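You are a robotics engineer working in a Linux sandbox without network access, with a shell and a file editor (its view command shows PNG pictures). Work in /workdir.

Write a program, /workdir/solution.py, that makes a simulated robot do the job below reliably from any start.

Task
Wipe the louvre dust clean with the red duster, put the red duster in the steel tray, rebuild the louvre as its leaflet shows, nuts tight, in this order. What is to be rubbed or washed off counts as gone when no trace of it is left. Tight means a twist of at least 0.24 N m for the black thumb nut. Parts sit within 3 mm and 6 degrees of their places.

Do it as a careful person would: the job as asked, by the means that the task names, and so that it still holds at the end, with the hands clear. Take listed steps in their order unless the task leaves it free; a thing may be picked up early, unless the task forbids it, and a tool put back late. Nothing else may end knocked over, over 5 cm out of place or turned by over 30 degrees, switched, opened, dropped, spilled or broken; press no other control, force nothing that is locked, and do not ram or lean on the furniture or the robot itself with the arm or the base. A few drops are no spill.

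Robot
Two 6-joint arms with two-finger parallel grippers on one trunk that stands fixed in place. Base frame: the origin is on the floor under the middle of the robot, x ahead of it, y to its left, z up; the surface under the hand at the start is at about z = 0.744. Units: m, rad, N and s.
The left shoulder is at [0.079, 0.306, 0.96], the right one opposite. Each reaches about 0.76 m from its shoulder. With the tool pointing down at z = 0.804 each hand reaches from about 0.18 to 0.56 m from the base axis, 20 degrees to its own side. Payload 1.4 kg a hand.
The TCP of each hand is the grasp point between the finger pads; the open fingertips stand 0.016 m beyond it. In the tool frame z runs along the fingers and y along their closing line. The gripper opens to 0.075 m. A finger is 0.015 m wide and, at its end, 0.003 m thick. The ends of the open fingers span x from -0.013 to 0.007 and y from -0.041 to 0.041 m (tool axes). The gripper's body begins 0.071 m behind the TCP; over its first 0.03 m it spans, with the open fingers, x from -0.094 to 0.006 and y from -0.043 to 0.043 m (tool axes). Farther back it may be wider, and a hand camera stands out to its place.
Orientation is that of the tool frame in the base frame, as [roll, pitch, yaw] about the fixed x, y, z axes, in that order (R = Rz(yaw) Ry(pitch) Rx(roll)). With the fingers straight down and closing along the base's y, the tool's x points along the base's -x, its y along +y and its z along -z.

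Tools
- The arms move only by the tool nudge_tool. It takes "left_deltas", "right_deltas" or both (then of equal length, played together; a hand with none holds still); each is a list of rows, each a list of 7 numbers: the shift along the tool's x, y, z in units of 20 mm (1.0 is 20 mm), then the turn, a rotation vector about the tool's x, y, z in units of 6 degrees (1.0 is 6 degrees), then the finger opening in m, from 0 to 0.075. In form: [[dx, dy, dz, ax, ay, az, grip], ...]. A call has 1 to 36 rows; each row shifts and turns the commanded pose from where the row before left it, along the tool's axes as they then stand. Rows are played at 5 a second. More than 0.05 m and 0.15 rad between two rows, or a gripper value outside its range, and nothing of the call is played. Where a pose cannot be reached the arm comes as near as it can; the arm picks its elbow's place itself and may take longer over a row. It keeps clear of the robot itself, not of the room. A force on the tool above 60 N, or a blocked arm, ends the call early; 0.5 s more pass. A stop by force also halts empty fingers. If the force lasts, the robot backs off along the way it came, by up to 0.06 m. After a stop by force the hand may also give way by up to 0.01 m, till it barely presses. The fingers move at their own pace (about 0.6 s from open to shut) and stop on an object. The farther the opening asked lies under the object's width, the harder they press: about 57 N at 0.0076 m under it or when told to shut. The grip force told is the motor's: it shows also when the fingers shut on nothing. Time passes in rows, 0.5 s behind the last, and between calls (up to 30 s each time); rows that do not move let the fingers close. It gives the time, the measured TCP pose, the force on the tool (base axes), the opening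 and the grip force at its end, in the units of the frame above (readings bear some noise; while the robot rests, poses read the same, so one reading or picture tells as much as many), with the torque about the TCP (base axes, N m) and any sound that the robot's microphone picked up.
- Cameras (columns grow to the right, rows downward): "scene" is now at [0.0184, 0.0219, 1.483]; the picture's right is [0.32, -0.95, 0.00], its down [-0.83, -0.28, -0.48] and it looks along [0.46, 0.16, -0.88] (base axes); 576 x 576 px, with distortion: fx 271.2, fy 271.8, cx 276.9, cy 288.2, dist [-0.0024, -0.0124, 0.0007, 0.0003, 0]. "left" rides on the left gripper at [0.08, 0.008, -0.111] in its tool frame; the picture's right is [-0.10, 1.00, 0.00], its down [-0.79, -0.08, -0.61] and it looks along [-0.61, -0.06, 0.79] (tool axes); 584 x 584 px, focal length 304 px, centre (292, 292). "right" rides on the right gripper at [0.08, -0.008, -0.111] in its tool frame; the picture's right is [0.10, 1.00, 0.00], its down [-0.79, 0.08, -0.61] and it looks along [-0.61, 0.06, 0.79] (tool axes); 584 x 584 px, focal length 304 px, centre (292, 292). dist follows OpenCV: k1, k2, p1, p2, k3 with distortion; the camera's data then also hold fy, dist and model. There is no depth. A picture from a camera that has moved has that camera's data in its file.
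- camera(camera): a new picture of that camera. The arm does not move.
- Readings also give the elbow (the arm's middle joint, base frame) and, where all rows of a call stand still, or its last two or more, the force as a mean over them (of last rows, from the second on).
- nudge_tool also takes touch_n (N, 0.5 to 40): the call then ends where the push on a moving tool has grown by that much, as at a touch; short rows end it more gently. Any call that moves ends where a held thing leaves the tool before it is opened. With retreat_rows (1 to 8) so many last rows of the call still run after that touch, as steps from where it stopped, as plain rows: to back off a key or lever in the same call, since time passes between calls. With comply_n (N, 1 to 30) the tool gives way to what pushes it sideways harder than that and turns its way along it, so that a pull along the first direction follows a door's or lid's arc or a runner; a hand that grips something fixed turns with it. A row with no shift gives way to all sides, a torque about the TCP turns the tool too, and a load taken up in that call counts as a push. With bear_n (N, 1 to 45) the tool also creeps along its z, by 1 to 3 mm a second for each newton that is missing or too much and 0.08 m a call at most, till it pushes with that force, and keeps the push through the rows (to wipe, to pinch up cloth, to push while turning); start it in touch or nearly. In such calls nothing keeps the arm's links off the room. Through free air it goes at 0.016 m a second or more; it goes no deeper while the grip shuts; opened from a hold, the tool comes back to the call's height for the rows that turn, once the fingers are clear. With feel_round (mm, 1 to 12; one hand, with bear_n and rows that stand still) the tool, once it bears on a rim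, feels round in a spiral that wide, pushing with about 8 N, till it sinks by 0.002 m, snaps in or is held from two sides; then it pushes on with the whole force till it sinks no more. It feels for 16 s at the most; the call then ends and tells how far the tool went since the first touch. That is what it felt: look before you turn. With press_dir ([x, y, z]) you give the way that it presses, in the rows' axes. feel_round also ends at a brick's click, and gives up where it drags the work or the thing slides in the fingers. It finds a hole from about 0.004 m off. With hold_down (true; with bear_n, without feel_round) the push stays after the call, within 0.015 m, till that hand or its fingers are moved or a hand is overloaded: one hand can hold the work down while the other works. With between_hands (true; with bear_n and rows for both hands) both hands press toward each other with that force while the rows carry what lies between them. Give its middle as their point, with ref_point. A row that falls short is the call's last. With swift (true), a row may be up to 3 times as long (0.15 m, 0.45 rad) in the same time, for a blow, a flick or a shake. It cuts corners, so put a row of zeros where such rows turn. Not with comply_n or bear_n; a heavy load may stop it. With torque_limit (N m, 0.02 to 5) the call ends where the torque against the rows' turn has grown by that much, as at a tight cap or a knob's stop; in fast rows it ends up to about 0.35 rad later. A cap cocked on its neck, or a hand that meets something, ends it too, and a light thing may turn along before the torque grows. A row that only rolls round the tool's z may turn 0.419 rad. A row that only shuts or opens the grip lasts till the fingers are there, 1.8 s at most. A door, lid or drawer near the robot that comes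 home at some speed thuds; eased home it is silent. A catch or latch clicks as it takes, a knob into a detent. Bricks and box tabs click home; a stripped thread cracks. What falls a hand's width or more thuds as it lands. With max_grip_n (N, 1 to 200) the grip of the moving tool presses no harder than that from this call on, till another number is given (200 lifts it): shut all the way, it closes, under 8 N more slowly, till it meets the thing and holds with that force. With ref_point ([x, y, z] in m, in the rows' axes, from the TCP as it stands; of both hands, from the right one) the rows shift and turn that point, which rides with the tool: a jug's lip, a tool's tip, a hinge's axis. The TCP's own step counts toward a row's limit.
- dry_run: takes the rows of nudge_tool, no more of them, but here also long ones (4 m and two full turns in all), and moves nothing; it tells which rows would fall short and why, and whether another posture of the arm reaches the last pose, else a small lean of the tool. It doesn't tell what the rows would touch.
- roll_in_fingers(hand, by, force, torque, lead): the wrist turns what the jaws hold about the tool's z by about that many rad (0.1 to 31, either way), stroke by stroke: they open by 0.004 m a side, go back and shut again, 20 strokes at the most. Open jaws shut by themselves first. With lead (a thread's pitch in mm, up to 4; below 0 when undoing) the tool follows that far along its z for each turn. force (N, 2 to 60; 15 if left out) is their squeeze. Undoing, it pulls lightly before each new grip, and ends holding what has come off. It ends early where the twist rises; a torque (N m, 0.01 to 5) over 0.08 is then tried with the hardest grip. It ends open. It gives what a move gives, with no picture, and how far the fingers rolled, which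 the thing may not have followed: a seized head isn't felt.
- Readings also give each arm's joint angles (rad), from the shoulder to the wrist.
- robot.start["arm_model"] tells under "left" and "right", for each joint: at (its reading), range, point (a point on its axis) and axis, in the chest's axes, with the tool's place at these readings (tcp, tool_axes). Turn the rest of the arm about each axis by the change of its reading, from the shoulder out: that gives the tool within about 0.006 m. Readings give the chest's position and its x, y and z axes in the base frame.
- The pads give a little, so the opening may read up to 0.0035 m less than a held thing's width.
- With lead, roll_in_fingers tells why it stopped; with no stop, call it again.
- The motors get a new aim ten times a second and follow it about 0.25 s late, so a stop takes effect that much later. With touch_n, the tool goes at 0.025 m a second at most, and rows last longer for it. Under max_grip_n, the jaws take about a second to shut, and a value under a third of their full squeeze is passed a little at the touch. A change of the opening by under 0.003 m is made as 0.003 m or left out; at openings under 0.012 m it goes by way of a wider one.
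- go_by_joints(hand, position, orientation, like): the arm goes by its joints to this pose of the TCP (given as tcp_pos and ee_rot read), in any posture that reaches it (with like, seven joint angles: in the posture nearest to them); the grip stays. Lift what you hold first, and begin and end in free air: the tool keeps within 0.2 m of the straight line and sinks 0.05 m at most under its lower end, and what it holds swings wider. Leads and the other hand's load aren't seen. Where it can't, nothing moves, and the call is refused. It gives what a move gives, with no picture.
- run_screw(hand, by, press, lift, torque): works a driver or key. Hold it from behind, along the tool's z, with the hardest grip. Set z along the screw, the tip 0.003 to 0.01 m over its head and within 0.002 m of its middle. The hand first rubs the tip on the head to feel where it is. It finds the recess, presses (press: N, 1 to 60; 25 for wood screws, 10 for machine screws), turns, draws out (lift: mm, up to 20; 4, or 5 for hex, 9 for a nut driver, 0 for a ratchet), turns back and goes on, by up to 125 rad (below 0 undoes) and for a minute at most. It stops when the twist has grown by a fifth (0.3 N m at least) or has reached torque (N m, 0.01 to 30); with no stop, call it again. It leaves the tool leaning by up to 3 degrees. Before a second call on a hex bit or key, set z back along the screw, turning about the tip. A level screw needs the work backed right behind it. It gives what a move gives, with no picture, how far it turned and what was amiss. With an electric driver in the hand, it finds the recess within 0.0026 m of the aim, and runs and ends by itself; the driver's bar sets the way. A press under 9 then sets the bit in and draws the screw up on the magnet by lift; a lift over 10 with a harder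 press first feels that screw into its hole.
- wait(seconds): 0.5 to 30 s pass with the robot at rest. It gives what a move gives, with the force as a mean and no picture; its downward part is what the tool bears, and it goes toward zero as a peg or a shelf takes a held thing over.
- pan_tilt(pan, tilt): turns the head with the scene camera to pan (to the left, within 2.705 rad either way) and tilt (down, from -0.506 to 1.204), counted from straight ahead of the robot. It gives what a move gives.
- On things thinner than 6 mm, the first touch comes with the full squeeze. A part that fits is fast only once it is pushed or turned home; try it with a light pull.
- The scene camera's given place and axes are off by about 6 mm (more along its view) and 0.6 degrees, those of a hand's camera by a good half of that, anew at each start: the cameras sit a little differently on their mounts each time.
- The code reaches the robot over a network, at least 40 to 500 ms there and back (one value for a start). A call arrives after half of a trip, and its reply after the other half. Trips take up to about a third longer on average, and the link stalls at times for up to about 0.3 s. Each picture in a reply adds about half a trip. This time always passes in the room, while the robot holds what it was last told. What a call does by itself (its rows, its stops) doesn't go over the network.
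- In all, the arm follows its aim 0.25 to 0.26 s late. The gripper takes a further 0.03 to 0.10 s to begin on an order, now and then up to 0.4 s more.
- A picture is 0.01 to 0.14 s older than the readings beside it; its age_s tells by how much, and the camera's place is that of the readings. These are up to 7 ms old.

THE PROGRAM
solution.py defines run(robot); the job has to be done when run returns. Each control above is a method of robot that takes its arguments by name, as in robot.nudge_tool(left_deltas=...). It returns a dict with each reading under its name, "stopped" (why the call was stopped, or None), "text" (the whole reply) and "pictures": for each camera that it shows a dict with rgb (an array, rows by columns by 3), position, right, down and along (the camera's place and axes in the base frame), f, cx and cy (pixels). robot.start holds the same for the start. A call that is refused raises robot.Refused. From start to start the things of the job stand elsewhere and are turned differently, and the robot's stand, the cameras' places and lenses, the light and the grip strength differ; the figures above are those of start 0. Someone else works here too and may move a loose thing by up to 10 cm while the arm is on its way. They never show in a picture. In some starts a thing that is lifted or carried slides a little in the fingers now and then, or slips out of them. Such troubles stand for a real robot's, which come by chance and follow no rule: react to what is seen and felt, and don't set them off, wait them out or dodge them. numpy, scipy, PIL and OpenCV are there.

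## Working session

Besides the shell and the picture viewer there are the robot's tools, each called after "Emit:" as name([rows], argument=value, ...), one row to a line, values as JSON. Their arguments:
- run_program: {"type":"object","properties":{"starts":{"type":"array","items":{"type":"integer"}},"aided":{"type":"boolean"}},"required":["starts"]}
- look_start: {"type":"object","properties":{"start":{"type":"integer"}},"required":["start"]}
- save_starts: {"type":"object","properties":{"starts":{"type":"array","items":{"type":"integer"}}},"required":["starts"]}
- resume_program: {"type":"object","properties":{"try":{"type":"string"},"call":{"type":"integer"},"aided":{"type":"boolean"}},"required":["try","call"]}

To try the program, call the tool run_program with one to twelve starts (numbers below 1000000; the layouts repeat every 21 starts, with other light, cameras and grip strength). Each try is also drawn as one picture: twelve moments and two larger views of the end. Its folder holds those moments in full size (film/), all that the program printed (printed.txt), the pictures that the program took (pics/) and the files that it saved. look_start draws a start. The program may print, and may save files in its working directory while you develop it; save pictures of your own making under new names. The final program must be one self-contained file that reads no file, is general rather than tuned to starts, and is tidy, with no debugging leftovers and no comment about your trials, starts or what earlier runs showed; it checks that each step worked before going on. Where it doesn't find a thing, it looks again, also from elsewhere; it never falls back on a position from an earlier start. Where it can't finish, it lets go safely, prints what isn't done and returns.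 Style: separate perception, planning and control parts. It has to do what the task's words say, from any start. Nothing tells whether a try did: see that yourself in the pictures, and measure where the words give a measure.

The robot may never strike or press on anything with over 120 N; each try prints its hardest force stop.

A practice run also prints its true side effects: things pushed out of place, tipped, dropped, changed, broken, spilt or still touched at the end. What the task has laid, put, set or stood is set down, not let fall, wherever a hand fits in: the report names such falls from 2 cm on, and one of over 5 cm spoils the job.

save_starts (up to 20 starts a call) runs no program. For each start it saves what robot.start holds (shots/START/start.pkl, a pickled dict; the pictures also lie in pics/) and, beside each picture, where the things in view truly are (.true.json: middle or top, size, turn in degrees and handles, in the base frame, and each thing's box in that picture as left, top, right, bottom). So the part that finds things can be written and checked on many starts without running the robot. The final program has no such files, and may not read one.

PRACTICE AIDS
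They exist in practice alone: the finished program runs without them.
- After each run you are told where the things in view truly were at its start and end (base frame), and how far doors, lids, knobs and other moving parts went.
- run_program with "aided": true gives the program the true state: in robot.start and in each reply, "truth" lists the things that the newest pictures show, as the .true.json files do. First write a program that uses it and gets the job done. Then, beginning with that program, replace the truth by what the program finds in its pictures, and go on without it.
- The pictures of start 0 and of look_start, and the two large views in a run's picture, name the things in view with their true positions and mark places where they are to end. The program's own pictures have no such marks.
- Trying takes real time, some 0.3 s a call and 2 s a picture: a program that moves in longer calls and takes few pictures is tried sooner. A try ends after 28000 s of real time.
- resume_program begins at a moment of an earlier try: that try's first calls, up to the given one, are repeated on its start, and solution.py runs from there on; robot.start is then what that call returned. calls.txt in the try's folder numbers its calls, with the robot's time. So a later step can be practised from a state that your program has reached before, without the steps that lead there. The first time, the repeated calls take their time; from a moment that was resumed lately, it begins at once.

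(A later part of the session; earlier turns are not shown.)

```bash
cd /workdir && W=170 ./lg 018 | head -75
```

```text
/workdir/runs/018_start0
[0] === CHECKPOINT finding the louvre and its parts t 0.0 real 0
[7] stock duster(191,-321) tray(12,-436) strip(124,423) strip(114,482) vane(-44,-229) vane(-47,-255) vane(-51,-281) vane(-55,-306) vane(-18,222) vane(-17,247) vane(-15,27
[7] === CHECKPOINT fitting vane 1 t 12.9 real 13
[19] stock vane(-10,325) vane(-12,300) vane(-14,273) vane(-19,220) vane(-17,247) [1, 1, 2, 9, 1, 4]
[19] grasp left 0.16 [-38.9 328.2 -1. ] yaw -5.3 tilt 5.0 roll 0.0 -> [-29.5 112. 1.8] yaw -0.0 tilt 5.0 roll 0.0
[21] settle q [-2. 0. 7. -2. 1. -3.] aim [-1. 13. 9. -7. -0. -4.] lag [4. 13. 8. 6. 8. 8.]
[22] press [-0.1 0.2 -0.2 -1. -0. -1.5] [0.5 0. 1.7]
[23] fingers 0.0033 28.7
[27] held fit 33/41/150 [-0.1 -0.2 -0. 0.1 0.1 -0.1] ['true', ([14.6, 116.0, 22.0], 1)] mine [13.5 113.1 21.9 0.4]
[28] settle q [2. 4. 1. -1. 2. -2.] aim [-1. -12. 9. 7. 2. -8.] lag [4. 13. 9. 7. 8. 8.]
[30] settle q [1. 9. -9. 2. -0. -2.] aim [-0. -12. -9. 6. -0. 0.] lag [4. 13. 7. 6. 8. 8.]
[32] settle q [-1. 2. 3. -2. -0. -3.] aim [-0. -12. -6. 5. -0. 1.] lag [4. 12. 7. 5. 8. 8.]
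[35] settle q [1. -0. -4. 1. 1. 1.] aim [0. -11. -5. 4. 0. -0.] lag [4. 13. 5. 4. 8. 8.]
[36] poise [-0.1 0.1 0.1 -1.3 -0.4 -1.5]
[37] press [0.2 -0.1 0.1 0.7 -0. -0.9] [0.4 0.8 0.9]
[38] press [0.2 -0. 0.1 0.5 0.4 1.9] [-1.9 0.6 3.2]
[42] sits True fit 92/99/150 [1. -0.8 -0. 0. 0.1 -2.7] ['true', ([1.7, 114.6, -13.0], 0)]
[42] === CHECKPOINT fitting vane 2 t 71.5 real 66
[44] stock vane(-11,298) vane(-14,273) vane(-17,246) vane(-19,220) [1, 1, 2, 8, 1, 4]
[44] grasp left 0.14 [-40.6 301.2 -1.4] yaw -6.0 tilt 5.0 roll 0.0 -> [-29.5 84. 1.8] yaw -0.0 tilt 5.0 roll 0.0
[46] settle q [1. 1. 4. -2. -1. 2.] aim [-0. 13. 6. -4. -0. -0.] lag [4. 13. 5. 4. 8. 8.]
[47] press [0. -0.1 0.1 -0.4 -0.4 -0.9] [0. -0.2 1.6]
[48] fingers 0.0033 56.8
[49] MOVED vane [-10. 267.] by [-1. -2. 0.] 0
[49] MOVED vane [-13. 240.] by [0. -2. 0.] 0
[49] MOVED vane [-16. 215.] by [-1. -2. 0.] 0
[52] held fit 32/40/150 [-0. -0.2 -0. -0.1 0.1 -0.1] ['true', ([15.7, 87.0, 24.0], 1)] mine [15.6 84.3 22.5 0.5]
[53] settle q [1. 3. 1. -7. 1. 1.] aim [-2. -12. 6. 4. 2. -8.] lag [4. 13. 6. 4. 8. 8.]
[57] settle q [1. -3. 0. -2. 0. -1.] aim [0. -13. -4. 4. 0. -0.] lag [4. 14. 5. 4. 8. 8.]
[60] settle q [-1. -4. 4. -0. -3. -3.] aim [0. -14. -4. 4. 0. -0.] lag [4. 15. 6. 5. 8. 8.]
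[63] settle q [1. -6. 2. -1. -1. -3.] aim [0. -13. -6. 5. 0. -0.] lag [4. 14. 6. 5. 8. 8.]
[64] poise [-0.1 0.2 -0.1 -3.2 -1. -2.2]
[65] press [-0.1 0.2 -0. -3.2 -0.6 9.8] [-0.6 -0.8 10.2]
[67] press [-0.1 0.9 -0. -2.9 -0.5 9.3] [2.1 -0.3 9.8]
[69] press [-0.1 0.6 0.1 -2.7 -0.6 9.6] [-1.1 -1. 9. ]
[71] press [-0.3 0.6 0.1 -2.4 -0.6 9.3] [0. -1.3 9.8]
[71] TROUBLE the vane does not go into its seat
[72] press [0. 0. -0.1 -2.9 -1.8 -0.9] [0.1 0.7 -1.2]
[75] held fit 32/40/150 [-0. -0.1 0. 0. -0. -0. ] ['true', ([11.8, 85.6, 24.0], 1)] mine [11.7 82.9 22.6 -0. ]
[78] settle q [3. -8. 10. 0. -1. 3.] aim [0. -14. 5. 4. 0. -0.] lag [4. 14. 5. 4. 8. 8.]
[80] settle q [-1. -4. 7. -4. -0. 3.] aim [-0. -13. -5. 4. -0. -0.] lag [4. 12. 7. 5. 8. 8.]
[82] settle q [-0. -2. 7. -6. -0. 3.] aim [-0. -13. -7. 4. 0. -0.] lag [4. 12. 8. 5. 8. 8.]
[84] settle q [1. -2. -1. 1. 1. 3.] aim [-0. -14. -8. 4. -0. -1.] lag [4. 13. 8. 4. 8. 8.]
[85] poise [0. 0.4 0.1 -3.6 -0.8 -2.5]
[86] press [-0. 0.4 -0. -3. -1.5 9.1] [-0.6 -0.3 10.6]
[88] press [0.2 0.7 0. -2.6 -1.4 8.8] [0.9 -0.1 10.2]
[90] press [-0.2 0.2 0.1 -0.8 -1.7 9.3] [1.7 -1.1 10.1]
[92] press [0.2 -0.3 0.1 0.5 0.9 -0.3] [1.1 -1.2 0. ]
[93] press [0.4 -0.8 0.1 1.7 0.9 4. ] [-1.5 0.8 6. ]
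[97] sits True fit 90/96/150 [1. -1.6 0.1 -0.1 0.5 1.6] ['true', ([1.6, 87.5, -11.0], 2)]
[97] === CHECKPOINT fitting vane 3 t 170.2 real 182
[99] stock vane(-14,270) vane(-16,245) vane(-19,218) [1, 1, 2, 7, 1, 4]
[99] grasp left 0.12 [-43. 273.7 -1.3] yaw -6.3 tilt 5.0 roll 0.0 -> [-29.5 56. 1.8] yaw -0.0 tilt 5.0 roll 0.0
[101] settle q [1. -1. 17. -5. 3. 2.] aim [-0. 13. 10. -5. -0. -2.] lag [4. 14. 8. 4. 8. 7.]
[102] press [-0.3 0.6 0.1 -3.4 -2.5 -1.8] [0.9 -0.4 -0.2]
[103] MOVED vane [-11. 265.] by [0. -3. 0.] 0
[103] MOVED vane [-13. 238.] by [-0. -5. -1.] 20
[103] MOVED vane [-17. 213.] by [-0. -5. -1.] 20
[103] fingers 0.0033 29.6
[107] held fit 32/40/150 [-0. -0.2 0. -0. 0. -0.1] ['true', ([12.7, 58.5, 23.0], 1)] mine [12.9 55.6 21.5 -0. ]
[110] settle q [6. -8. 18. -4. 4. 5.] aim [-0. -12. 8. 4. 0. -0.] lag [4. 13. 7. 4. 8. 7.]
[114] settle q [6. -7. 3. 1. 2. 5.] aim [0. -13. -7. 4. 0. -0.] lag [4. 12. 8. 5. 8. 7.]
[118] settle q [5. -11. 8. -7. 3. 9.] aim [0. -12. -7. 4. 0. -0.] lag [4. 11. 8. 5. 8. 7.]
[122] settle q [6. -10. 6. -6. 7. 8.] aim [-0. -12. -8. 4. 0. -0.] lag [4. 11. 10. 5. 8. 7.]
[123] poise [0.1 0.5 -0.1 -4.3 -0.8 -1.9]
[124] press [0.3 0.5 -0.1 -4.1 -0.8 10. ] [-0.6 0.5 9.5]
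[126] press [0.3 0.7 -0. -4.1 -1.2 9.7] [3. 0.6 10.7]
[128] press [0.1 0.4 0.1 -4.2 -1.1 9.7] [-1.7 0.2 9.7]
[130] press [-0. 0.5 0.2 -4.1 -1.2 9.7] [-0.4 -1.2 9.5]
[130] TROUBLE the vane does not go into its seat
[131] press [0.1 -0.2 -0.1 -1.6 -1.8 -0.7] [-0.7 0.5 -1.6]
[134] held fit 32/40/150 [-0. -0.1 0. 0. 0. -0.1] ['true', ([10.8, 57.3, 22.0], 1)] mine [10.7 54.4 21.5 0.1]
[137] settle q [6. -11. 24. -4. 2. 1.] aim [-0. -12. 10. 4. 0. -0.] lag [4. 12. 8. 5. 8. 7.]
[141] settle q [5. -10. 10. -9. 5. 5.] aim [0. -12. -8. 4. -0. -0.] lag [4. 12. 10. 4. 8. 7.]
```

```bash
cd /workdir && W=70 ./lg 018 | tail -n +76 | grep -E 'settle|TROUBLE'; ls runs/018_start0 | head -20; sed -n 1,3p runs/018_start0/calls.txt
```

```text
[143] settle q [2. -5. 14. -12. 3. 6.] aim [-0. -13. -10. 4. -1. -3.] 
[147] settle q [5. -10. 7. -7. 3. 3.] aim [0. -12. -11. 4. -0. -0.] la
[155] TROUBLE the vane does not go into its seat
[162] settle q [9. -11. 28. -7. 5. 7.] aim [-0. -13. 13. 4. 0. -0.] la
[166] settle q [5. -12. 7. -3. 2. 5.] aim [0. -12. -11. 4. 0. -0.] lag
[170] settle q [2. -13. 5. -4. 3. -0.] aim [-0. -12. -13. 4. 0. -0.] l
[172] settle q [2. -4. 7. -6. 4. 2.] aim [-2. -11. -14. 4. -1. -0.] la
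[180] TROUBLE the vane does not go into its seat
[185] settle q [3. -1. 21. -8. 4. 2.] aim [-1. -12. 14. 4. -3. -4.] la
[189] settle q [4. -10. 6. -4. 4. 3.] aim [-0. -12. -13. 4. 0. -0.] la
[193] settle q [5. -15. 6. -7. 6. 5.] aim [-0. -12. -14. 4. -0. -0.] l
[196] settle q [3. -11. 6. -6. 4. 3.] aim [-0. -12. -14. 4. -0. -0.] l
[204] TROUBLE the vane does not go into its seat
[209] settle q [1. -4. 21. -9. 4. 4.] aim [-2. -13. 14. 4. -2. -4.] la
[213] settle q [4. -13. 6. -6. 5. 2.] aim [-0. -13. -13. 4. -0. -0.] l
[215] settle q [2. -6. 7. -5. 5. 2.] aim [-0. -12. -14. 4. -1. -0.] la
[219] settle q [5. -13. 4. -2. 5. 3.] aim [0. -11. -14. 4. -0. -0.] la
[227] TROUBLE the vane does not go into its seat
[232] settle q [4. -11. 27. -10. 8. 3.] aim [-4. -13. 14. 4. -4. -7.] 
[236] settle q [7. -15. 6. -7. 7. 5.] aim [0. -13. -13. 4. 0. -0.] lag
[240] settle q [6. -14. 3. -6. 5. 4.] aim [0. -13. -14. 4. 0. -0.] lag
[243] settle q [2. -13. 5. -1. 5. 3.] aim [0. -13. -13. 4. 0. -0.] lag
[251] TROUBLE the vane does not go into its seat
calls.txt
data.pkl
film
film.png
log.txt
pics
printed.txt
solution.py
state0.pkl
state251.pkl
state42.pkl
state7.pkl
state97.pkl
1 2.1 s pan_tilt
2 2.9 s go_by_joints
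3 8.3 s nudge_tool
```

```bash
cd /workdir && python - <<'E'
import sys;sys.path.insert(0,'dev')
from ed import *
sub('70',('''which no reading tells. This sets it to where the tool stands."""
        self.aim, self.anchored = self.reading, True
''','''which no reading tells and which the robot may shift. This sets it anew."""
'''),
('''        self.take(self.robot.go_by_joints(hand=self.name, position=place_of(self.aim).tolist(),
                                          orientation=orientation.tolist(), like=list(self.angles)))
''','''        try:
            self.take(self.robot.go_by_joints(hand=self.name, position=place_of(self.aim).tolist(),
                                              orientation=orientation.tolist(), like=list(self.angles)))
        except self.robot.Refused as refusal:
            raise Trouble(f"a move was refused: {refusal}") from None
'''),
('self.aim, self.grip, self.anchored = self.reading, Hand.OPEN, False','self.aim, self.grip = self.reading, Hand.OPEN'),
('''        if not self.anchored:
            self.anchor()
''',''))
sub('80',('''joints(tool), load, grip), grip)
''','''joints(tool), load, grip), grip)
        arm.anchor()
'''),
('''        self.take_stock(picture, parts)
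        return picture
''','''        for thing in self.take_stock(picture, parts):
            if any(norm(place_of(thing.place) - place) < 0.015 for place in self.refuted):
                self.room.things.remove(thing)
        return picture
'''),('self.scene_whites = []','self.scene_whites, self.refuted = [], []'))
cut('65','class Grip:','    def holds(','''class Grip:
    """How one kind of part may be held: how far from its middle, how deep, with how much room, how hard.

    The hand may roll aside to reach farther. A tall part then squares up between the pads, a wide one stays as it lies.
    """

    PAD = np.array([-0.5, 0, 11]) * MM
    TILTS = np.arange(0, 41, 5) * DEG

    def __init__(self, part, offsets, depth, room, force, turns=2, rolls=(0,)):
        self.part, self.depth, self.force, self.rolls = part, depth * MM, force, np.array(rolls) * DEG
        self.opening, self.squares_up = part.size[1] + room * MM, part.size[2] > part.size[1]
        self.turns = pose(rotation=rot_about(2, np.arange(turns) * 2 * np.pi / turns))
        self.offsets, self.tilts = grid(np.array(offsets) * MM, self.TILTS)
        self.costs = 2 * (self.tilts - 8 * DEG) ** 2 + np.abs(self.offsets - self.offsets[0]) / 0.04

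    def between_pads(self, place):
        """The part's pose in tool axes once the pads have shut on it."""
        along = place[:3, 0] * [1, 0, 1] / np.hypot(place[0, 0], place[2, 0])
        up = np.cross(along, place[:3, 1] * ([0, 1, 0] if self.squares_up else 1))
        axes = np.c_[along, np.cross(up, along), up] / [1, norm(up), norm(up)]
        return pose([place[0, 3], axes[1, 2] * self.part.size[2] / 2, place[2, 3]], axes)

''')
cut('65','GRIPS = {','HOVER =','''GRIPS = {grip.part: grip for grip in (
    Grip(VANE, offsets=(28, 15, 0), depth=16, room=18, force=30),
    Grip(BAR, offsets=(70, 98, 42), depth=13, room=15, force=45, rolls=(0, -9, 9, -18, 18)),
    Grip(STRIP, offsets=(72, 44, 126), depth=8, room=14, force=50, rolls=(0, -5, 5)),
    Grip(NUT, offsets=(0,), depth=11, room=12, force=20, turns=24))}
''')
cut('65','    def __init__(self, room, arm, thing, goals, rolls','            best = costs.argmin()','''    def __init__(self, room, arm, thing, goals):
        self.arm, self.thing, self.grip, self.cost = arm, thing, GRIPS[thing.part], np.inf
        grip = self.grip
        goals = (np.array(goals)[:, None] @ grip.turns).reshape(-1, 4, 4)
        for roll in grip.rolls:
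            holds = grip.holds(roll)
            ends = raised(goals[:, None] @ (grip.holds() if grip.squares_up else holds), 0.003)
            here = hand_costs(room, arm.calibration, (thing.place @ grip.turns)[:, None] @ holds, grip.opening, [thing])
            there = hand_costs(room, arm.calibration, ends, thing.part.size[1] + 0.008, [thing])
            costs = here.min(0) + there.min(0) + grip.costs + 8 * abs(roll)
''')
sub('65',('self.cost, self.hold, self.roll = costs[best], holds[best], roll','self.cost, self.hold = costs[best], holds[best]'),
('''    rolls = np.array([0, -9, 9, -18, 18] if things[0].part is BAR else [0]) * DEG
''',''),('Grasp(room, arm, thing, goals, rolls)','Grasp(room, arm, thing, goals)'),
('''def heading_to(''','''def stopovers(room, arms, part, goals):
    """Places where a part can be put down on its way, and from which a hand gets it to one of the goals."""
    if part is NUT:
        places = [pose(spot + NUT.size[2] * UP) for spot in free_spots(room, [arm.calibration for arm in arms], 0.035, most=6)]
    else:
        places = [flat_pose(u, 0, part.size[2], np.pi / 2) for u in (-0.045, 0.045) if part is not VANE]
    return [place for place in places if np.isfinite(best_grasp(room, arms, [Thing(part, place)], goals).cost)]


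def heading_to('''),
('def leaning(room, arm, points):','def leaning(room, arm, points, without=()):'),
('np.arange(0, 61, 5) * DEG, span(90, 45)','np.arange(0, 66, 5) * DEG, span(90, 45)'),
('''    costs = hand_costs(room, arm.calibration, on_fingertips(points[:, None], axes), 0.01, room.all_of(DUSTER) + room.all_of(TRAY))''',
'''    without = [*without, *room.all_of(DUSTER), *room.all_of(TRAY)]
    costs = hand_costs(room, arm.calibration, on_fingertips(points[:, None], axes), 0.01, without)'''))
open('src/65_grasps.py','a').write('''

class Drag:
    """How an arm can draw a nut over the table with its fingertips, to where it can be grasped for one of the goals."""

    def __init__(self, room, arm, nut, goals):
        self.arm, self.thing, self.cost = arm, nut, np.inf
        top = place_of(nut.place)
        turns, lengths = grid(span(150, 30) * DEG, (0.03, 0.06, 0.1, 0.14))
        ways = rot_about(2, heading_to(arm.calibration, top) + turns)[:, :, 0] * -lengths[:, None]
        tracks = top + ways[:, None] * np.linspace(0, 1, 15)[:, None] - 0.008 * UP
        gaps = room.distance(tracks.reshape(-1, 1, 3), room.blocks([nut])).reshape(len(ways), -1)
        free = (gaps.min(1) >= np.minimum(gaps[:, 0] - 0.001, 0.018)) & (gaps[:, -1] > 0.022) & (tracks[:, -1, 0] > -0.12)
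        for way in ways[free][np.argsort((np.abs(turns) + 5 * lengths)[free])]:
            if Grasp(room, arm, Thing(NUT, shifted(nut.place, way)), goals).cost < 3:
                self.way, (self.axes, self.cost) = way, leaning(room, arm, [top, top + way], [nut])
                if np.isfinite(self.cost):
                    break

    @property
    def tool(self):
        return on_fingertips(place_of(self.thing.place), self.axes)
''')
cut('85','    def look_closely(','    def pick(','''    def seen_again(self, thing, picture):
        """All things of this kind that a picture shows round the place of this one."""
        if not thing.on_frame:
            return self.workplace.take_stock(picture, [thing.part], self.room.area_round(place_of(thing.place), 0.13))
        fit = Fit(picture, thing.part, thing.place, spread((0.3, 0.5, 1), (3, 3, 1)), tones=SEATS[thing.part].tones)
        if fit.share < 0.45:
            return []
        thing.place = fit.place
        self.room.things.append(thing)
        return [thing]

    def look_closely(self, plan):
        """The thing that a plan is for, as the hand's camera sees it from just above, or else from farther off."""
        arm, thing = plan.arm, plan.thing
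        self.workplace.use(arm)
        self.workplace.travel(arm, lookout(self.room, arm.calibration, plan.tool, self.BEFORE_GRASP), grip=Hand.OPEN)
        self.room.things.remove(thing)
        found = self.seen_again(thing, self.workplace.picture(arm))
        found = found or self.seen_again(thing, self.workplace.look(arm, thing.box().corners(), nearest=0.2))
        if not found:
            self.workplace.refuted.append(place_of(thing.place))
            raise Trouble(f"the {thing.part.name} is not where it was seen")
        return min(found, key=lambda other: norm(place_of(inv(thing.place) @ other.place) / thing.part.size))

    def plan(self, things, goals):
        """A grasp for one of the goals; else one for a stopover; else a drag. Also tells whether it is the first."""
        part, arms = things[0].part, self.workplace.arms
        direct = plan = best_grasp(self.room, arms, things, goals)
        places = stopovers(self.room, arms, part, goals) if np.isinf(plan.cost) else []
        if places:
            plan = best_grasp(self.room, arms, things, places)
        if np.isinf(plan.cost) and part is NUT:
            plan = min((Drag(self.room, arm, nut, goals + places) for arm in arms for nut in things), key=lambda drag: drag.cost)
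        if np.isinf(plan.cost):
            self.room.things = [thing for thing in self.room.things if thing not in things]
            raise Trouble(f"no hand can get at the {part.name}")
        return plan, plan is direct

    def take(self, things, goals):
        """Picks up the handiest of these things in such a way that it can go to one of the goals."""
        last = None
        for _ in range(10):
            plan, direct = self.plan(things, goals)
            if not (last and last.arm is plan.arm and norm(untwist(inv(last.tool) @ plan.tool) * np.repeat([0.03, 1], 3)) < 0.03):
                things, last = [self.look_closely(plan)], plan
                continue
            if direct:
                return self.pick(plan)
            if isinstance(plan, Drag):
                self.drag(plan)
            else:
                self.pick(plan)
                self.set_down()
            last = None
        raise Trouble(f"the {things[0].part.name} does not come to hand")

    def drag(self, plan):
        arm, tool = plan.arm, plan.tool
        arm.glide(raised(tool, 0.03), 0.0, step=0.008)
        arm.press(raised(tool, -0.005))
        arm.press(shifted(tool, plan.way - 0.005 * UP), step=0.008)
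        arm.glide(shifted(tool, plan.way + HOVER * UP), step=0.008)
        plan.thing.place = shifted(plan.thing.place, plan.way)

''')
cut('85','def between_pads(','class NutDriver','')
sub('85',('''        self.grasp, self.room.held, self.in_hand = grasp, thing, between_pads(inv(arm.tool) @ thing.place @ grasp.turn)
''','''        self.grasp, self.room.held = grasp, thing
        self.in_hand = grasp.grip.between_pads(inv(arm.tool) @ thing.place @ grasp.turn)
'''),
('''        self.grasp.arm.press(raised(self.grasp.goal @ inv(self.in_hand), -0.002))
        self.release()
''','''        self.grasp.arm.glide(raised(self.grasp.goal @ inv(self.in_hand), 0.025))
        self.grasp.arm.press(raised(self.grasp.goal @ inv(self.in_hand), -0.002))
        self.release()

    def put_back(self):
        self.grasp.goal = self.grasp.thing.place @ self.grasp.turn
        self.set_down()
'''),
('leads_with=0, pitch=0, shown_at=0):','play=0.7, leads_with=0, pitch=0, shown_at=0):'),
('self.rest, self.shown_at = np.array([clear, entry, rest, shown_at])','self.rest, self.play, self.shown_at = np.array([clear, entry, rest, play, shown_at])'),
('entry=22, shown_at','entry=22, play=1, shown_at'),('place_of(inv(hold)), 0.0007)','place_of(inv(hold)), seat.play)'))
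sub('50',('''        self.stand = part.stand_under(place)''','''        self.stand = [] if self.on_frame else part.stand_under(place)'''))
sub('90',('''    def finish(self):
''','''    def finish(self):
        """Puts down what a hand may still hold, and takes the hands clear."""
        if self.fitter.holding:
            self.fitter.put_back()
        if self.wiper.has_duster():
            self.wiper.lay(place_of(self.room.held.place) - DUSTER.size[2] * UP)
'''),('TRIES = 6','TRIES = 4'))
sub('dev/job.py',("wrap_method(Arm,'press',lambda a,r,T,**k:LOG(' press',(a.miss(T)*SC).round(1),a.force))","wrap_method(Arm,'press',lambda a,r,T,**k:LOG(' press',(a.miss(T)*SC).round(1)[3:],a.force[2]))"),
("LOG(' poise',(a.miss(T)*SC).round(1))","LOG(' poise',(a.miss(T)*SC).round(1)[2:])"),
("_TW=[]","before(Fitter,'drag',lambda s,g:LOG('drag',g.arm.name,round(g.cost,2),TL(g.tool),g.way))\n_TW=[]"))
sub('dev/t11.py',("th=room.all_of(part)\n","th=room.all_of(part)\n        if part is NUT: continue\n"),("o=g.arm.name[0]+f(g.cost);","o=g.arm.name[0]+f(g.cost)+('' if np.isfinite(g.cost) else '(%s)'%f(best_grasp(room,c.arms,th,stopovers(room,c.arms,part,[goal]) or [goal]).cost));"),("out.append(('|'","part is VANE and o[-1]!='-' or out.append(('|'"),("[:2]\n","[:1]\n"))
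E
cd dev && python t11.py "range(20)"
```

```text
0 0.8/0.1/0.4 0.2/-/0.0 |l2.4 l2.4 l5.5
1 2.3/0.2/1.3 -/-/0.1 |l2.3 l2.3 ?
2 0.6/0.2/1.0 0.0/-/0.0 |l1.2 l2.3 l2.6
3 1.4/0.2/1.0 0.2/-/0.0 |r1.2 l2.3 l2.3
4 -/-/- 0.1/0.9/0.0 |r3.3 l-(0.6) l1.6
5 0.1/0.0/0.1 1.0/-/0.0 |l1.8 l2.5 l-(4.2)
6 -/4.9/- 0.0/0.6/0.0 |r1.7 l2.1 l1.5
7 -/0.4/- 0.1/1.1/0.0 |l0.5 l1.8 l-(-)
8 -/0.3/0.5 0.1/-/0.0 |r1.4 l2.2 l2.4
9 0.8/0.0/0.1 0.8/-/0.0 |l1.0 l2.4 l-(4.2)
10 1.5/0.3/1.0 0.0/-/0.0 |l4.7 l2.3 l3.3
11 0.6/0.1/0.5 0.4/-/0.0 |l3.5 l2.3 l2.2
12 -/1.5/- 3.1/5.1/0.1 |l1.8 l1.8 l1.5
13 -/2.3 0.0/0.3 |r0.5 l1.8 l1.6
14 0.4/0.1/0.2 1.4/-/0.0 |l1.3 l2.4 l2.6
15 -/0.8/- 0.1/1.1/0.0 |l2.1 l1.8 l1.6
16 2.3/0.1/1.2 0.2/-/0.0 |l3.5 l2.2 l2.0
17 -/3.9/- 0.2/1.1/0.0 |r2.6 l1.9 l1.5
18 -/0.4/- 0.2/0.8/0.0 |l0.2 l1.8 l1.5
19 0.5/0.0/0.7 0.6/-/0.0 |l1.0 l2.2 l2.1
```

```bash
cd /workdir/dev && python - <<'E'
from t11 import *
c=world(7);room=c.room;a=c.arms[0];g=GRIPS[STRIP]
print(room.table)
for t in room.all_of(STRIP):
    tools=t.place@g.holds();j=a.calibration.rough_joints(tools)
    print((place_of(t.place)*1000).round(),a.kinematics.slack(j)[:9],(room.clearance(tools,g.opening,[t],table=False)*1000)[:9])
E
```

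```text
[-0.16  0.56 -0.63  0.61]
[ 60. 470. -18.] [0.79 0.71 0.64 0.57 0.5  0.44 0.38 0.32 0.28] [5. 5. 5. 5. 5. 5. 5. 5. 5.]
[ 58. 410. -18.] [0.65 0.57 0.49 0.42 0.34 0.27 0.2  0.13 0.06] [-17.2  -17.27 -23.28 -23.54 -21.04 -24.42 -12.33   0.46  -8.36]
```

```bash
cd /workdir && sed -i 's/offsets=(72, 44, 126)/offsets=(72, 44, 14, 126)/' src/65_grasps.py && cd dev && python t11.py "[5,7,9,18]" && python - <<'E'
from t11 import *
for i,ps in((13,[(379,242),(-123,175)]),(12,[(236,-112)]),(3,[(235,355)]),(4,[(181,176),(139,569),(-107,174),(-117,-240)]),(18,[(-92,-318),(-95,-257)]),(2,[(112,502),(-59,570)]),(16,[(-32,121)])):
    c=world(i);room=c.room;f=Fitter(c);room.things=[t for t in room.things if t.part in(VANE,STRIP,TRAY)]
    for t in room.things:
        if t.part is not TRAY: t.place=pose([0,0,0]) if t.part is VANE else flat_pose(.087,0,.006,np.pi/2);t.fitted=True
    for p in ps:
        n=Thing(NUT,pose([p[0]/1e3,p[1]/1e3,-.023]));room.things.append(n);o=[];t0=time.time()
        for s in STUDS:
            try: pl,d=f.plan([n],[pose([*s,.019])]);o.append((pl.arm.name[0],'direct' if d else type(pl).__name__,round(float(pl.cost),1),round(np.arccos(-pl.tool[2,2])/DEG)))
            except Trouble: o.append('-');room.things.append(n)
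        room.things.remove(n);print(i,p,o,round(time.time()-t0,1))
E
```

```text
5 0.1/0.0/0.1 1.0/-/0.0 |l1.8 l2.5 l6.7
7 -/0.4/- 0.1/1.1/0.0 |l0.5 l1.8 l2.9
9 0.8/0.0/0.1 0.8/-/0.0 |l1.0 l2.4 l-(4.2)
18 -/0.4/- 0.2/0.8/0.0 |l0.2 l1.8 l1.5
13 (379, 242) ['-', '-', '-', '-'] 19.4
13 (-123, 175) [('l', 'direct', 1.6, 20), ('r', 'direct', 1.8, 0), ('l', 'direct', 1.4, 20), ('r', 'direct', 1.6, 0)] 0.6
12 (236, -112) ['-', '-', '-', '-'] 14.3
3 (235, 355) [('l', 'Drag', 1.5, 45), ('l', 'Drag', 1.5, 45), ('l', 'Drag', 1.5, 45), ('l', 'Drag', 1.5, 45)] 38.0
4 (181, 176) [('l', 'Drag', 2.2, 40), ('l', 'Drag', 2.2, 40), ('l', 'Drag', 2.2, 40), ('l', 'Drag', 2.2, 40)] 7.9
4 (139, 569) [('l', 'Drag', 1.5, 45), ('l', 'Drag', 1.5, 45), ('l', 'Drag', 1.5, 45), ('l', 'Drag', 1.5, 45)] 6.9
4 (-107, 174) [('l', 'direct', 0.6, 30), ('r', 'direct', 0.5, 5), ('r', 'direct', 0.2, 5), ('r', 'direct', 0.2, 5)] 0.6
4 (-117, -240) ['-', '-', '-', '-'] 2.5
18 (-92, -318) [('r', 'Drag', 0.8, 0), ('r', 'Drag', 0.8, 0), ('r', 'Drag', 0.8, 0), ('r', 'Drag', 0.8, 0)] 7.8
18 (-95, -257) [('r', 'Drag', 0.8, 0), ('r', 'Drag', 0.8, 0), ('r', 'Drag', 0.8, 0), ('r', 'Drag', 0.8, 0)] 6.4
2 (112, 502) [('l', 'direct', 0.9, 40), ('l', 'direct', 0.9, 40), ('l', 'direct', 0.6, 40), ('l', 'direct', 0.6, 40)] 0.3
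2 (-59, 570) [('l', 'direct', 0.7, 35), ('l', 'direct', 0.7, 35), ('l', 'direct', 0.5, 35), ('l', 'direct', 0.5, 35)] 0.3
16 (-32, 121) [('l', 'direct', 1.2, 0), ('l', 'direct', 1.3, 0), ('l', 'direct', 1.0, 0), ('l', 'direct', 1.0, 0)] 0.4
```

```bash
cd /workdir/dev && python - <<'E'
from t11 import *
for i,p in((13,(379,242)),(12,(236,-112))):
    c=world(i);room=c.room;room.things=[];top=np.array([p[0]/1e3,p[1]/1e3,-.023]);a=c.nearest_arm(top)
    print(i,a.name,(room.leaflet[0].corners()[[0,2,4,6]]*1000).round().tolist(),[round(b.distance(top)*1000) for b in room.leaflet])
    for sp in(-90,-45,45,90):
        T=on_fingertips(top,tool_axes(heading_to(a.calibration,top),np.arange(40,71,5)*DEG)@rot_about(2,sp*DEG))
        print(sp,a.kinematics.slack(a.calibration.rough_joints(T)),a.kinematics.slack(a.calibration.rough_joints(raised(T,.06))),(room.clearance(T,.01,table=False)*1000).round())
E
python t10.py "[12,4,18,8,15,17]"
```

```text
13 left [[264.0, -176.0, -54.0], [241.0, 263.0, -54.0], [445.0, -167.0, -139.0], [422.0, 272.0, -139.0]] [-28]
-90 [-0.5  -0.33 -0.19  0.23  0.38  0.46  0.51] [-0.52 -0.34 -0.12  0.29  0.46  0.52  0.52] [-36. -35. -35. -35. -35. -34. -34.]
-45 [-0.72 -0.54 -0.37 -0.22  0.19  0.37  0.47] [-0.77 -0.57 -0.38 -0.22  0.24  0.43  0.56] [-47. -45. -43. -42. -41. -40. -39.]
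45 [-0.72 -0.54 -0.37 -0.22  0.19  0.37  0.47] [-0.77 -0.57 -0.38 -0.22  0.24  0.44  0.56] [-68. -66. -65. -64. -62. -61. -59.]
90 [-0.5  -0.33 -0.19  0.23  0.38  0.47  0.51] [-0.52 -0.34 -0.12  0.29  0.46  0.52  0.51] [-67. -66. -65. -64. -62. -61. -60.]
12 right [[303.0, -204.0, -54.0], [291.0, 235.0, -54.0], [484.0, -200.0, -139.0], [473.0, 240.0, -139.0]] [72]
-90 [-0.36 -0.2   0.26  0.43  0.53  0.52  0.52] [-0.38 -0.2   0.28  0.48  0.53  0.52  0.52] [  6.  -3. -12. -21. -18. -22. -21.]
-45 [-0.59 -0.4  -0.23  0.21  0.41  0.54  0.62] [-0.63 -0.43 -0.25  0.22  0.45  0.59  0.69] [ 13.   5.  -3. -12. -20. -22. -36.]
45 [-0.59 -0.4  -0.23  0.21  0.41  0.54  0.62] [-0.63 -0.43 -0.25  0.22  0.45  0.59  0.69] [  5.  -7. -17. -19. -17. -22. -36.]
90 [-0.36 -0.2   0.26  0.43  0.52  0.52  0.51] [-0.38 -0.2   0.28  0.48  0.52  0.52  0.51] [  6.  -3. -12. -21. -18. -22. -21.]
12 3.6 [0, 0, 1, 2, 1, 4] | 4 3.5 [0, 0, 2, 5, 1, 4] | 18 3.3 [0, 0, 0, 3, 1, 4] | 8 3.6 [0, 1, 0, 1, 1, 2] | 15 2.9 [0, 0, 1, 6, 1, 1] | 17 3.7 [0, 0, 1, 2, 0, 2] | 
```

View /workdir/v/a.png

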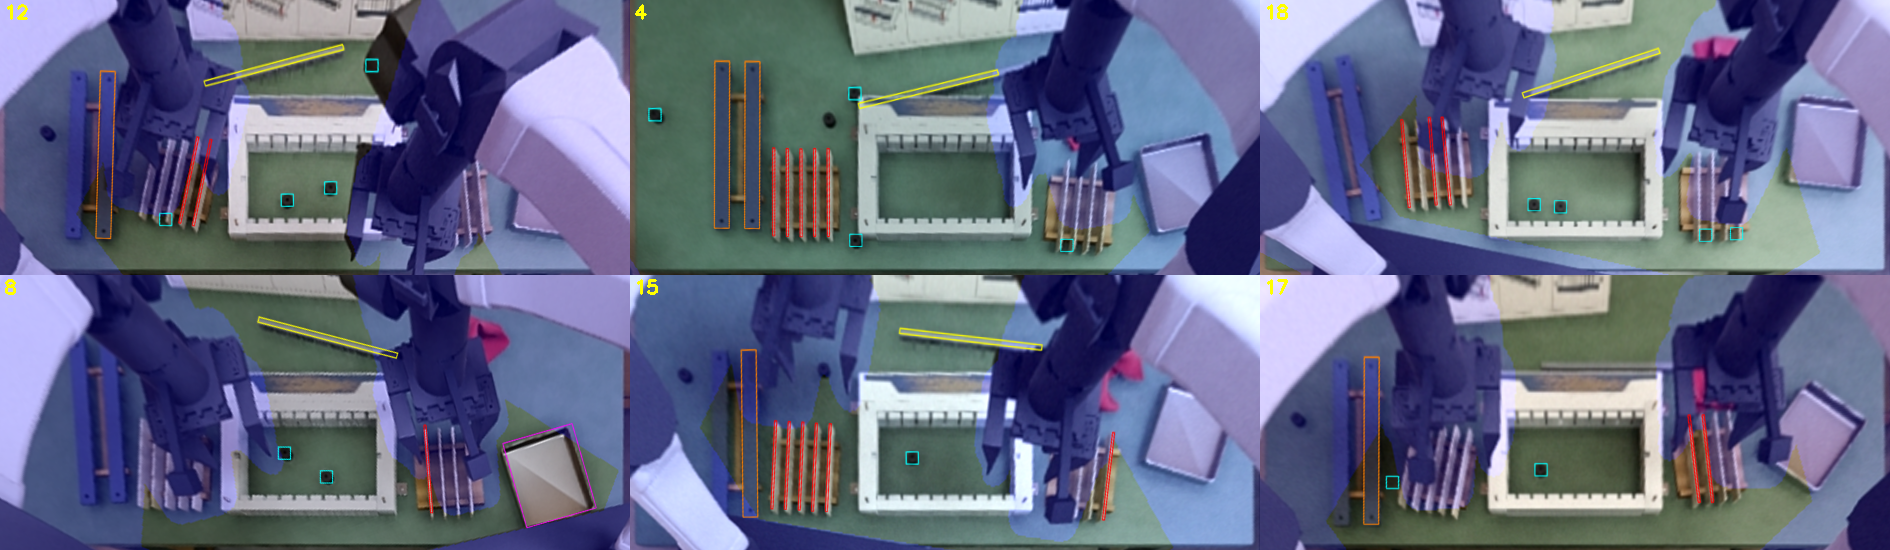

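```bash
cd /workdir && python - <<'E'
import sys;sys.path.insert(0,'dev')
from ed import *
sub('65',('''        top = place_of(nut.place)
''','''        top = place_of(nut.place)
        if np.isinf(leaning(room, arm, [top], [nut])[1]):
            return
'''))
E
cat > sm <<'E'
#!/usr/bin/env python
"""sm run-prefix: one line per start with calls per step and anything odd"""
import sys,glob,re
for d in sorted(glob.glob('/workdir/runs/%s*'%sys.argv[1])):
    out=[];last=None
    for l in open(d+'/log.txt'):
        m=re.match(r'\[(\d+)\] (.*)',l)
        if not m: out.append('\n'+l.rstrip()[:150]);continue
        n,t=m.groups();t=re.sub(r' +',' ',t).replace('[ ','[').replace('. ',' ').replace('.]',']')
        if 'CHECKPOINT' in t:
            w=t.split(' t ')[0].split()[2:];out.append(f"{w[-1] if not w[-1].isdigit() else w[-2][0]+w[-1]}@{n}")
        elif re.search('TROUBLE|STOPPED|REFUSED|ROUTE|TEXT|END|Traceback|^drag',t) or 'MOVED' in t and max(abs(float(x)) for x in t.split('by [')[1].split(']')[0].split())>5:
            t=t.replace('TROUBLE ','!')[:110]
            if t!=last: out.append(f'<{n} {t.strip()}>')
            last=t
    print(d.split('/')[-1],' '.join(out),'\n')
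E
chmod +x sm; python dev/build.py log.py job.py
```

```text
(no output)
```

Emit:
run_program(starts=[13,4,9,0], aided=true)

```text
start 13: the program ran to its end; ended at 474 s after 247 calls; force stops 0; side effects: none; picture: runs/019_start13/film.png
truly, at the start (base frame, m): red duster middle [0.49, -0.432, 0.762], its own corners [[0.479, -0.394, 0.741], [0.42, -0.403, 0.746], [0.492, -0.489, 0.746], [0.521, -0.402, 0.748]], 22% lying open; louvre dust middle [0.479, -0.126, 0.777], turned -99.0 degrees; washed vane middle [0.343, 0.228, 0.761], turned -96.0 degrees; washed vane middle [0.34, 0.202, 0.761], turned -96.0 degrees; washed vane middle [0.337, 0.176, 0.761], turned -96.0 degrees; washed vane middle [0.334, 0.151, 0.761], turned -96.0 degrees; washed vane middle [0.331, 0.125, 0.761], turned -96.0 degrees; washed vane middle [0.26, -0.325, 0.761], turned -101.0 degrees; washed vane middle [0.255, -0.35, 0.761], turned -101.0 degrees; washed vane middle [0.251, -0.376, 0.761], turned -101.0 degrees; washed vane middle [0.246, -0.401, 0.761], turned -101.0 degrees; tie bar middle [0.561, -0.162, 0.749], turned -99.0 degrees; trim strip middle [0.456, 0.33, 0.756], turned -5.0 degrees; trim strip middle [0.451, 0.27, 0.756], turned -5.0 degrees; black thumb nut middle [0.537, 0.423, 0.747], turned -156.0 degrees; black thumb nut middle [0.554, 0.126, 0.747], turned 164.0 degrees
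truly, at the end (base frame, m): red duster middle [0.298, -0.569, 0.766], its own corners [[0.276, -0.518, 0.745], [0.229, -0.56, 0.75], [0.303, -0.627, 0.747], [0.327, -0.542, 0.751]], 21% lying open; steel tray top [0.302, -0.575, 0.745], turned -80.0 degrees; washed vane middle [0.365, 0.004, 0.763], turned -99.0 degrees; washed vane middle [0.36, -0.023, 0.763], turned -99.0 degrees; washed vane middle [0.355, -0.05, 0.763], turned -99.0 degrees; washed vane middle [0.352, -0.079, 0.763], turned -99.0 degrees; washed vane middle [0.347, -0.106, 0.763], turned -99.0 degrees; washed vane middle [0.26, -0.325, 0.761], turned -101.0 degrees; washed vane middle [0.255, -0.35, 0.761], turned -101.0 degrees; washed vane middle [0.251, -0.376, 0.761], turned -101.0 degrees; washed vane middle [0.246, -0.401, 0.761], turned -101.0 degrees; tie bar middle [0.561, -0.162, 0.749], turned -99.0 degrees; trim strip middle [0.456, 0.33, 0.756], turned -5.0 degrees; trim strip middle [0.451, 0.27, 0.756], turned -5.0 degrees; black thumb nut middle [0.537, 0.423, 0.747], turned -156.0 degrees; black thumb nut middle [0.554, 0.126, 0.747], turned 164.0 degrees
Not done, as no hand can get at the vane: fitting vane 6, fitting vane 7, fitting vane 8, fitting vane 9, fitting the tie bar, fitting the far trim strip, fitting the near trim strip, fitting and tightening nut 1, fitting and tightening nut 2, fitting and tightening nut 3, fitting and tightening nut 4.

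start 4: the program ran to its end; ended at 562 s after 314 calls; force stops 0; side effects: none; picture: runs/019_start4/film.png
truly, at the start (base frame, m): red duster middle [0.557, -0.413, 0.752], its own corners [[0.574, -0.342, 0.751], [0.588, -0.407, 0.742], [0.666, -0.46, 0.744], [0.535, -0.357, 0.752]], 34% lying open; louvre dust middle [0.581, -0.15, 0.778], turned -101.0 degrees; steel tray top [0.362, -0.579, 0.745], turned -88.0 degrees; washed vane middle [0.489, 0.202, 0.762], turned -101.0 degrees; washed vane middle [0.484, 0.176, 0.762], turned -101.0 degrees; washed vane middle [0.479, 0.151, 0.762], turned -101.0 degrees; washed vane middle [0.474, 0.125, 0.762], turned -101.0 degrees; washed vane middle [0.469, 0.1, 0.762], turned -101.0 degrees; washed vane middle [0.361, -0.34, 0.762], turned -107.0 degrees; washed vane middle [0.354, -0.365, 0.762], turned -107.0 degrees; washed vane middle [0.347, -0.39, 0.762], turned -107.0 degrees; washed vane middle [0.339, -0.415, 0.762], turned -107.0 degrees; tie bar middle [0.644, -0.225, 0.749], turned -87.0 degrees; trim strip middle [0.61, 0.288, 0.756], turned -11.0 degrees; trim strip middle [0.598, 0.23, 0.756], turned -11.0 degrees; black thumb nut middle [0.379, 0.069, 0.748], turned 94.0 degrees
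truly, at the end (base frame, m): red duster middle [0.365, -0.576, 0.757], its own corners [[0.413, -0.539, 0.746], [0.397, -0.581, 0.746], [0.444, -0.618, 0.746], [0.367, -0.524, 0.759]], 27% lying open; steel tray top [0.362, -0.579, 0.745], turned -88.0 degrees; washed vane middle [0.473, -0.014, 0.764], turned -101.0 degrees; washed vane middle [0.466, -0.041, 0.764], turned -101.0 degrees; washed vane middle [0.461, -0.069, 0.764], turned -101.0 degrees; washed vane middle [0.457, -0.097, 0.764], turned -101.0 degrees; washed vane middle [0.451, -0.124, 0.764], turned -101.0 degrees; washed vane middle [0.446, -0.151, 0.764], turned -101.0 degrees; washed vane middle [0.355, -0.366, 0.762], turned -107.0 degrees; washed vane middle [0.346, -0.391, 0.762], turned -107.0 degrees; washed vane middle [0.339, -0.415, 0.762], turned -107.0 degrees; tie bar middle [0.644, -0.225, 0.749], turned -87.0 degrees; trim strip middle [0.61, 0.288, 0.756], turned -11.0 degrees; trim strip middle [0.598, 0.23, 0.756], turned -11.0 degrees; black thumb nut middle [0.379, 0.069, 0.748], turned 94.0 degrees; black thumb nut middle [0.7, 0.409, 0.748], turned 74.0 degrees
Not done, as the vane does not go into its seat: fitting vane 7, fitting vane 8, fitting vane 9, fitting the tie bar, fitting the far trim strip, fitting the near trim strip, fitting and tightening nut 1, fitting and tightening nut 2, fitting and tightening nut 3, fitting and tightening nut 4.

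start 9: the program ran to its end; ended at 358 s after 160 calls; force stops 0; side effects: none; picture: runs/019_start9/film.png
truly, at the start (base frame, m): red duster middle [0.606, 0.012, 0.757], its own corners [[0.584, 0.103, 0.739], [0.574, -0.017, 0.739], [0.664, -0.044, 0.74], [0.635, 0.027, 0.739]], 31% lying open; louvre dust middle [0.462, 0.335, 0.775], turned -84.0 degrees; steel tray top [0.361, -0.128, 0.742], turned -76.0 degrees; washed vane middle [0.257, 0.634, 0.759], turned -94.0 degrees; washed vane middle [0.255, 0.608, 0.759], turned -94.0 degrees; washed vane middle [0.253, 0.582, 0.759], turned -94.0 degrees; washed vane middle [0.251, 0.556, 0.759], turned -94.0 degrees; washed vane middle [0.249, 0.53, 0.759], turned -94.0 degrees; washed vane middle [0.317, 0.079, 0.759], turned -86.0 degrees; washed vane middle [0.319, 0.053, 0.759], turned -86.0 degrees; washed vane middle [0.321, 0.027, 0.759], turned -86.0 degrees; washed vane middle [0.323, 0.001, 0.759], turned -86.0 degrees; tie bar middle [0.563, 0.328, 0.746], turned -102.0 degrees; trim strip middle [0.361, 0.817, 0.753], turned -3.0 degrees; trim strip middle [0.358, 0.757, 0.753], turned -3.0 degrees; black thumb nut middle [0.359, 0.221, 0.745], turned 28.0 degrees
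truly, at the end (base frame, m): red duster middle [0.361, -0.131, 0.76], its own corners [[0.419, -0.078, 0.747], [0.324, -0.115, 0.743], [0.337, -0.128, 0.743], [0.446, -0.16, 0.751]], 32% lying open; steel tray top [0.361, -0.128, 0.742], turned -76.0 degrees; washed vane middle [0.257, 0.63, 0.759], turned -94.0 degrees; washed vane middle [0.254, 0.603, 0.759], turned -95.0 degrees; washed vane middle [0.253, 0.579, 0.759], turned -94.0 degrees; washed vane middle [0.251, 0.553, 0.759], turned -94.0 degrees; washed vane middle [0.249, 0.527, 0.759], turned -94.0 degrees; washed vane middle [0.317, 0.079, 0.759], turned -86.0 degrees; washed vane middle [0.319, 0.053, 0.759], turned -86.0 degrees; washed vane middle [0.321, 0.027, 0.759], turned -86.0 degrees; washed vane middle [0.323, 0.001, 0.759], turned -86.0 degrees; tie bar middle [0.563, 0.328, 0.746], turned -102.0 degrees; trim strip middle [0.361, 0.817, 0.753], turned -3.0 degrees; trim strip middle [0.358, 0.757, 0.753], turned -3.0 degrees; black thumb nut middle [0.206, 0.686, 0.745], turned 43.0 degrees; black thumb nut middle [0.422, 0.594, 0.745], turned -109.0 degrees
Not done, as the vane does not go into its seat: fitting vane 1, fitting vane 2, fitting vane 3, fitting vane 4, fitting vane 5, fitting vane 6, fitting vane 7, fitting vane 8, fitting vane 9, fitting the tie bar, fitting the far trim strip, fitting the near trim strip, fitting and tightening nut 1, fitting and tightening nut 2, fitting and tightening nut 3, fitting and tightening nut 4.

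start 0: the program ran to its end; ended at 1498 s after 730 calls; force stops 0; side effects: none; picture: runs/019_start0/film.png
truly, at the start (base frame, m): red duster middle [0.542, -0.106, 0.755], its own corners [[0.494, 0.003, 0.748], [0.482, -0.106, 0.744], [0.627, -0.159, 0.745], [0.552, -0.115, 0.749]], 45% lying open; louvre dust middle [0.522, 0.227, 0.78], turned -97.0 degrees; steel tray top [0.347, -0.193, 0.748], turned -98.0 degrees; washed vane middle [0.418, 0.567, 0.765], turned -102.0 degrees; washed vane middle [0.413, 0.541, 0.765], turned -102.0 degrees; washed vane middle [0.408, 0.516, 0.765], turned -102.0 degrees; washed vane middle [0.402, 0.49, 0.765], turned -102.0 degrees; washed vane middle [0.397, 0.465, 0.765], turned -102.0 degrees; washed vane middle [0.319, 0.019, 0.765], turned -104.0 degrees; washed vane middle [0.313, -0.006, 0.765], turned -104.0 degrees; washed vane middle [0.307, -0.032, 0.765], turned -104.0 degrees; washed vane middle [0.3, -0.057, 0.765], turned -104.0 degrees; tie bar middle [0.592, 0.211, 0.752], turned -95.0 degrees; trim strip middle [0.558, 0.709, 0.759], turned 4.0 degrees; trim strip middle [0.562, 0.649, 0.759], turned 4.0 degrees; black thumb nut middle [0.422, 0.317, 0.75], turned 9.0 degrees
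truly, at the end (base frame, m): red duster middle [0.358, -0.186, 0.763], its own corners [[0.394, -0.176, 0.766], [0.332, -0.14, 0.749], [0.345, -0.231, 0.749], [0.408, -0.234, 0.749]], 20% lying open; steel tray top [0.347, -0.193, 0.748], turned -98.0 degrees; washed vane middle [0.403, 0.354, 0.767], turned -97.0 degrees; washed vane middle [0.399, 0.326, 0.767], turned -97.0 degrees; washed vane middle [0.396, 0.298, 0.767], turned -97.0 degrees; washed vane middle [0.395, 0.27, 0.767], turned -97.0 degrees; washed vane middle [0.39, 0.242, 0.767], turned -97.0 degrees; washed vane middle [0.387, 0.215, 0.767], turned -97.0 degrees; washed vane middle [0.384, 0.187, 0.767], turned -97.0 degrees; washed vane middle [0.38, 0.159, 0.767], turned -97.0 degrees; washed vane middle [0.377, 0.131, 0.767], turned -97.0 degrees; tie bar middle [0.39, 0.242, 0.781], turned -97.0 degrees; trim strip middle [0.304, 0.254, 0.783], turned -96.0 degrees; trim strip middle [0.478, 0.233, 0.783], turned -96.0 degrees; black thumb nut middle [0.46, 0.086, 0.792], turned -106.0 degrees; black thumb nut middle [0.321, 0.4, 0.792], turned 108.0 degrees
```

```bash
cd /workdir; ./sm 019; cp -r runs/019* keep/
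```

```text
019_start0 parts@0 off@5 tray@33 opening@42 v1@65 v2@90 <97 MOVED vane [-13 240] by [-0 -6 -1] 20> v3@113 v4@138 <167 !the vane does not go into its seat> v5@181 v6@204 v7@244 v8@267 v9@288 bar@309 <339 !the tie bar is not seen down in its seat> <382 !the tie bar does not go into its seat> strip@425 strip@468 n1@514 n2@571 n3@625 n4@679 finish@729 <730 END t 1497.8 real 1462 left 0> 

019_start13 parts@0 off@44 tray@69 <78 !the duster does not lie inside the tray> <95 MOVED tray [26 -461] by [-4 -12 0] None> opening@95 v1@97 v2@132 v3@155 v4@182 v5@214 v6@242 <242 !no hand can get at the vane> finish@246 <247 END t 474.1 real 732 left 11> 

019_start4 parts@0 off@5 tray@39 opening@48 v1@50 <80 MOVED vane [-6 118] by [-0 0 -11] 3> v2@87 <105 MOVED vane [-7 91] by [-0 0 -13] 0> v3@110 <126 MOVED vane [-6 63] by [-0 0 -12] 0> v4@131 <154 !the vane does not go into its seat> <165 MOVED vane [-6 35] by [1 -1 -9] 3> v5@172 <195 MOVED vane [-6 7] by [-0 0 -13] 1> v6@200 <228 MOVED vane [-6 -21] by [1 0 -10] 1> v7@233 <255 !the vane does not go into its seat> <298 MOVED vane [-4 -50] by [0 -0 6] 0> <299 MOVED vane [-4 -50] by [-0 0 -6] 0> <305 !the vane does not go into its seat> finish@305 <305 ROUTE GAP -11.0> <314 END t 562.1 real 812 left 10> 

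019_start9 parts@0 off@5 tray@39 opening@48 v1@68 <100 !the vane does not go into its seat> finish@151 <151 ROUTE GAP -12.1> <160 END t 357.4 real 564 left 16> 
```

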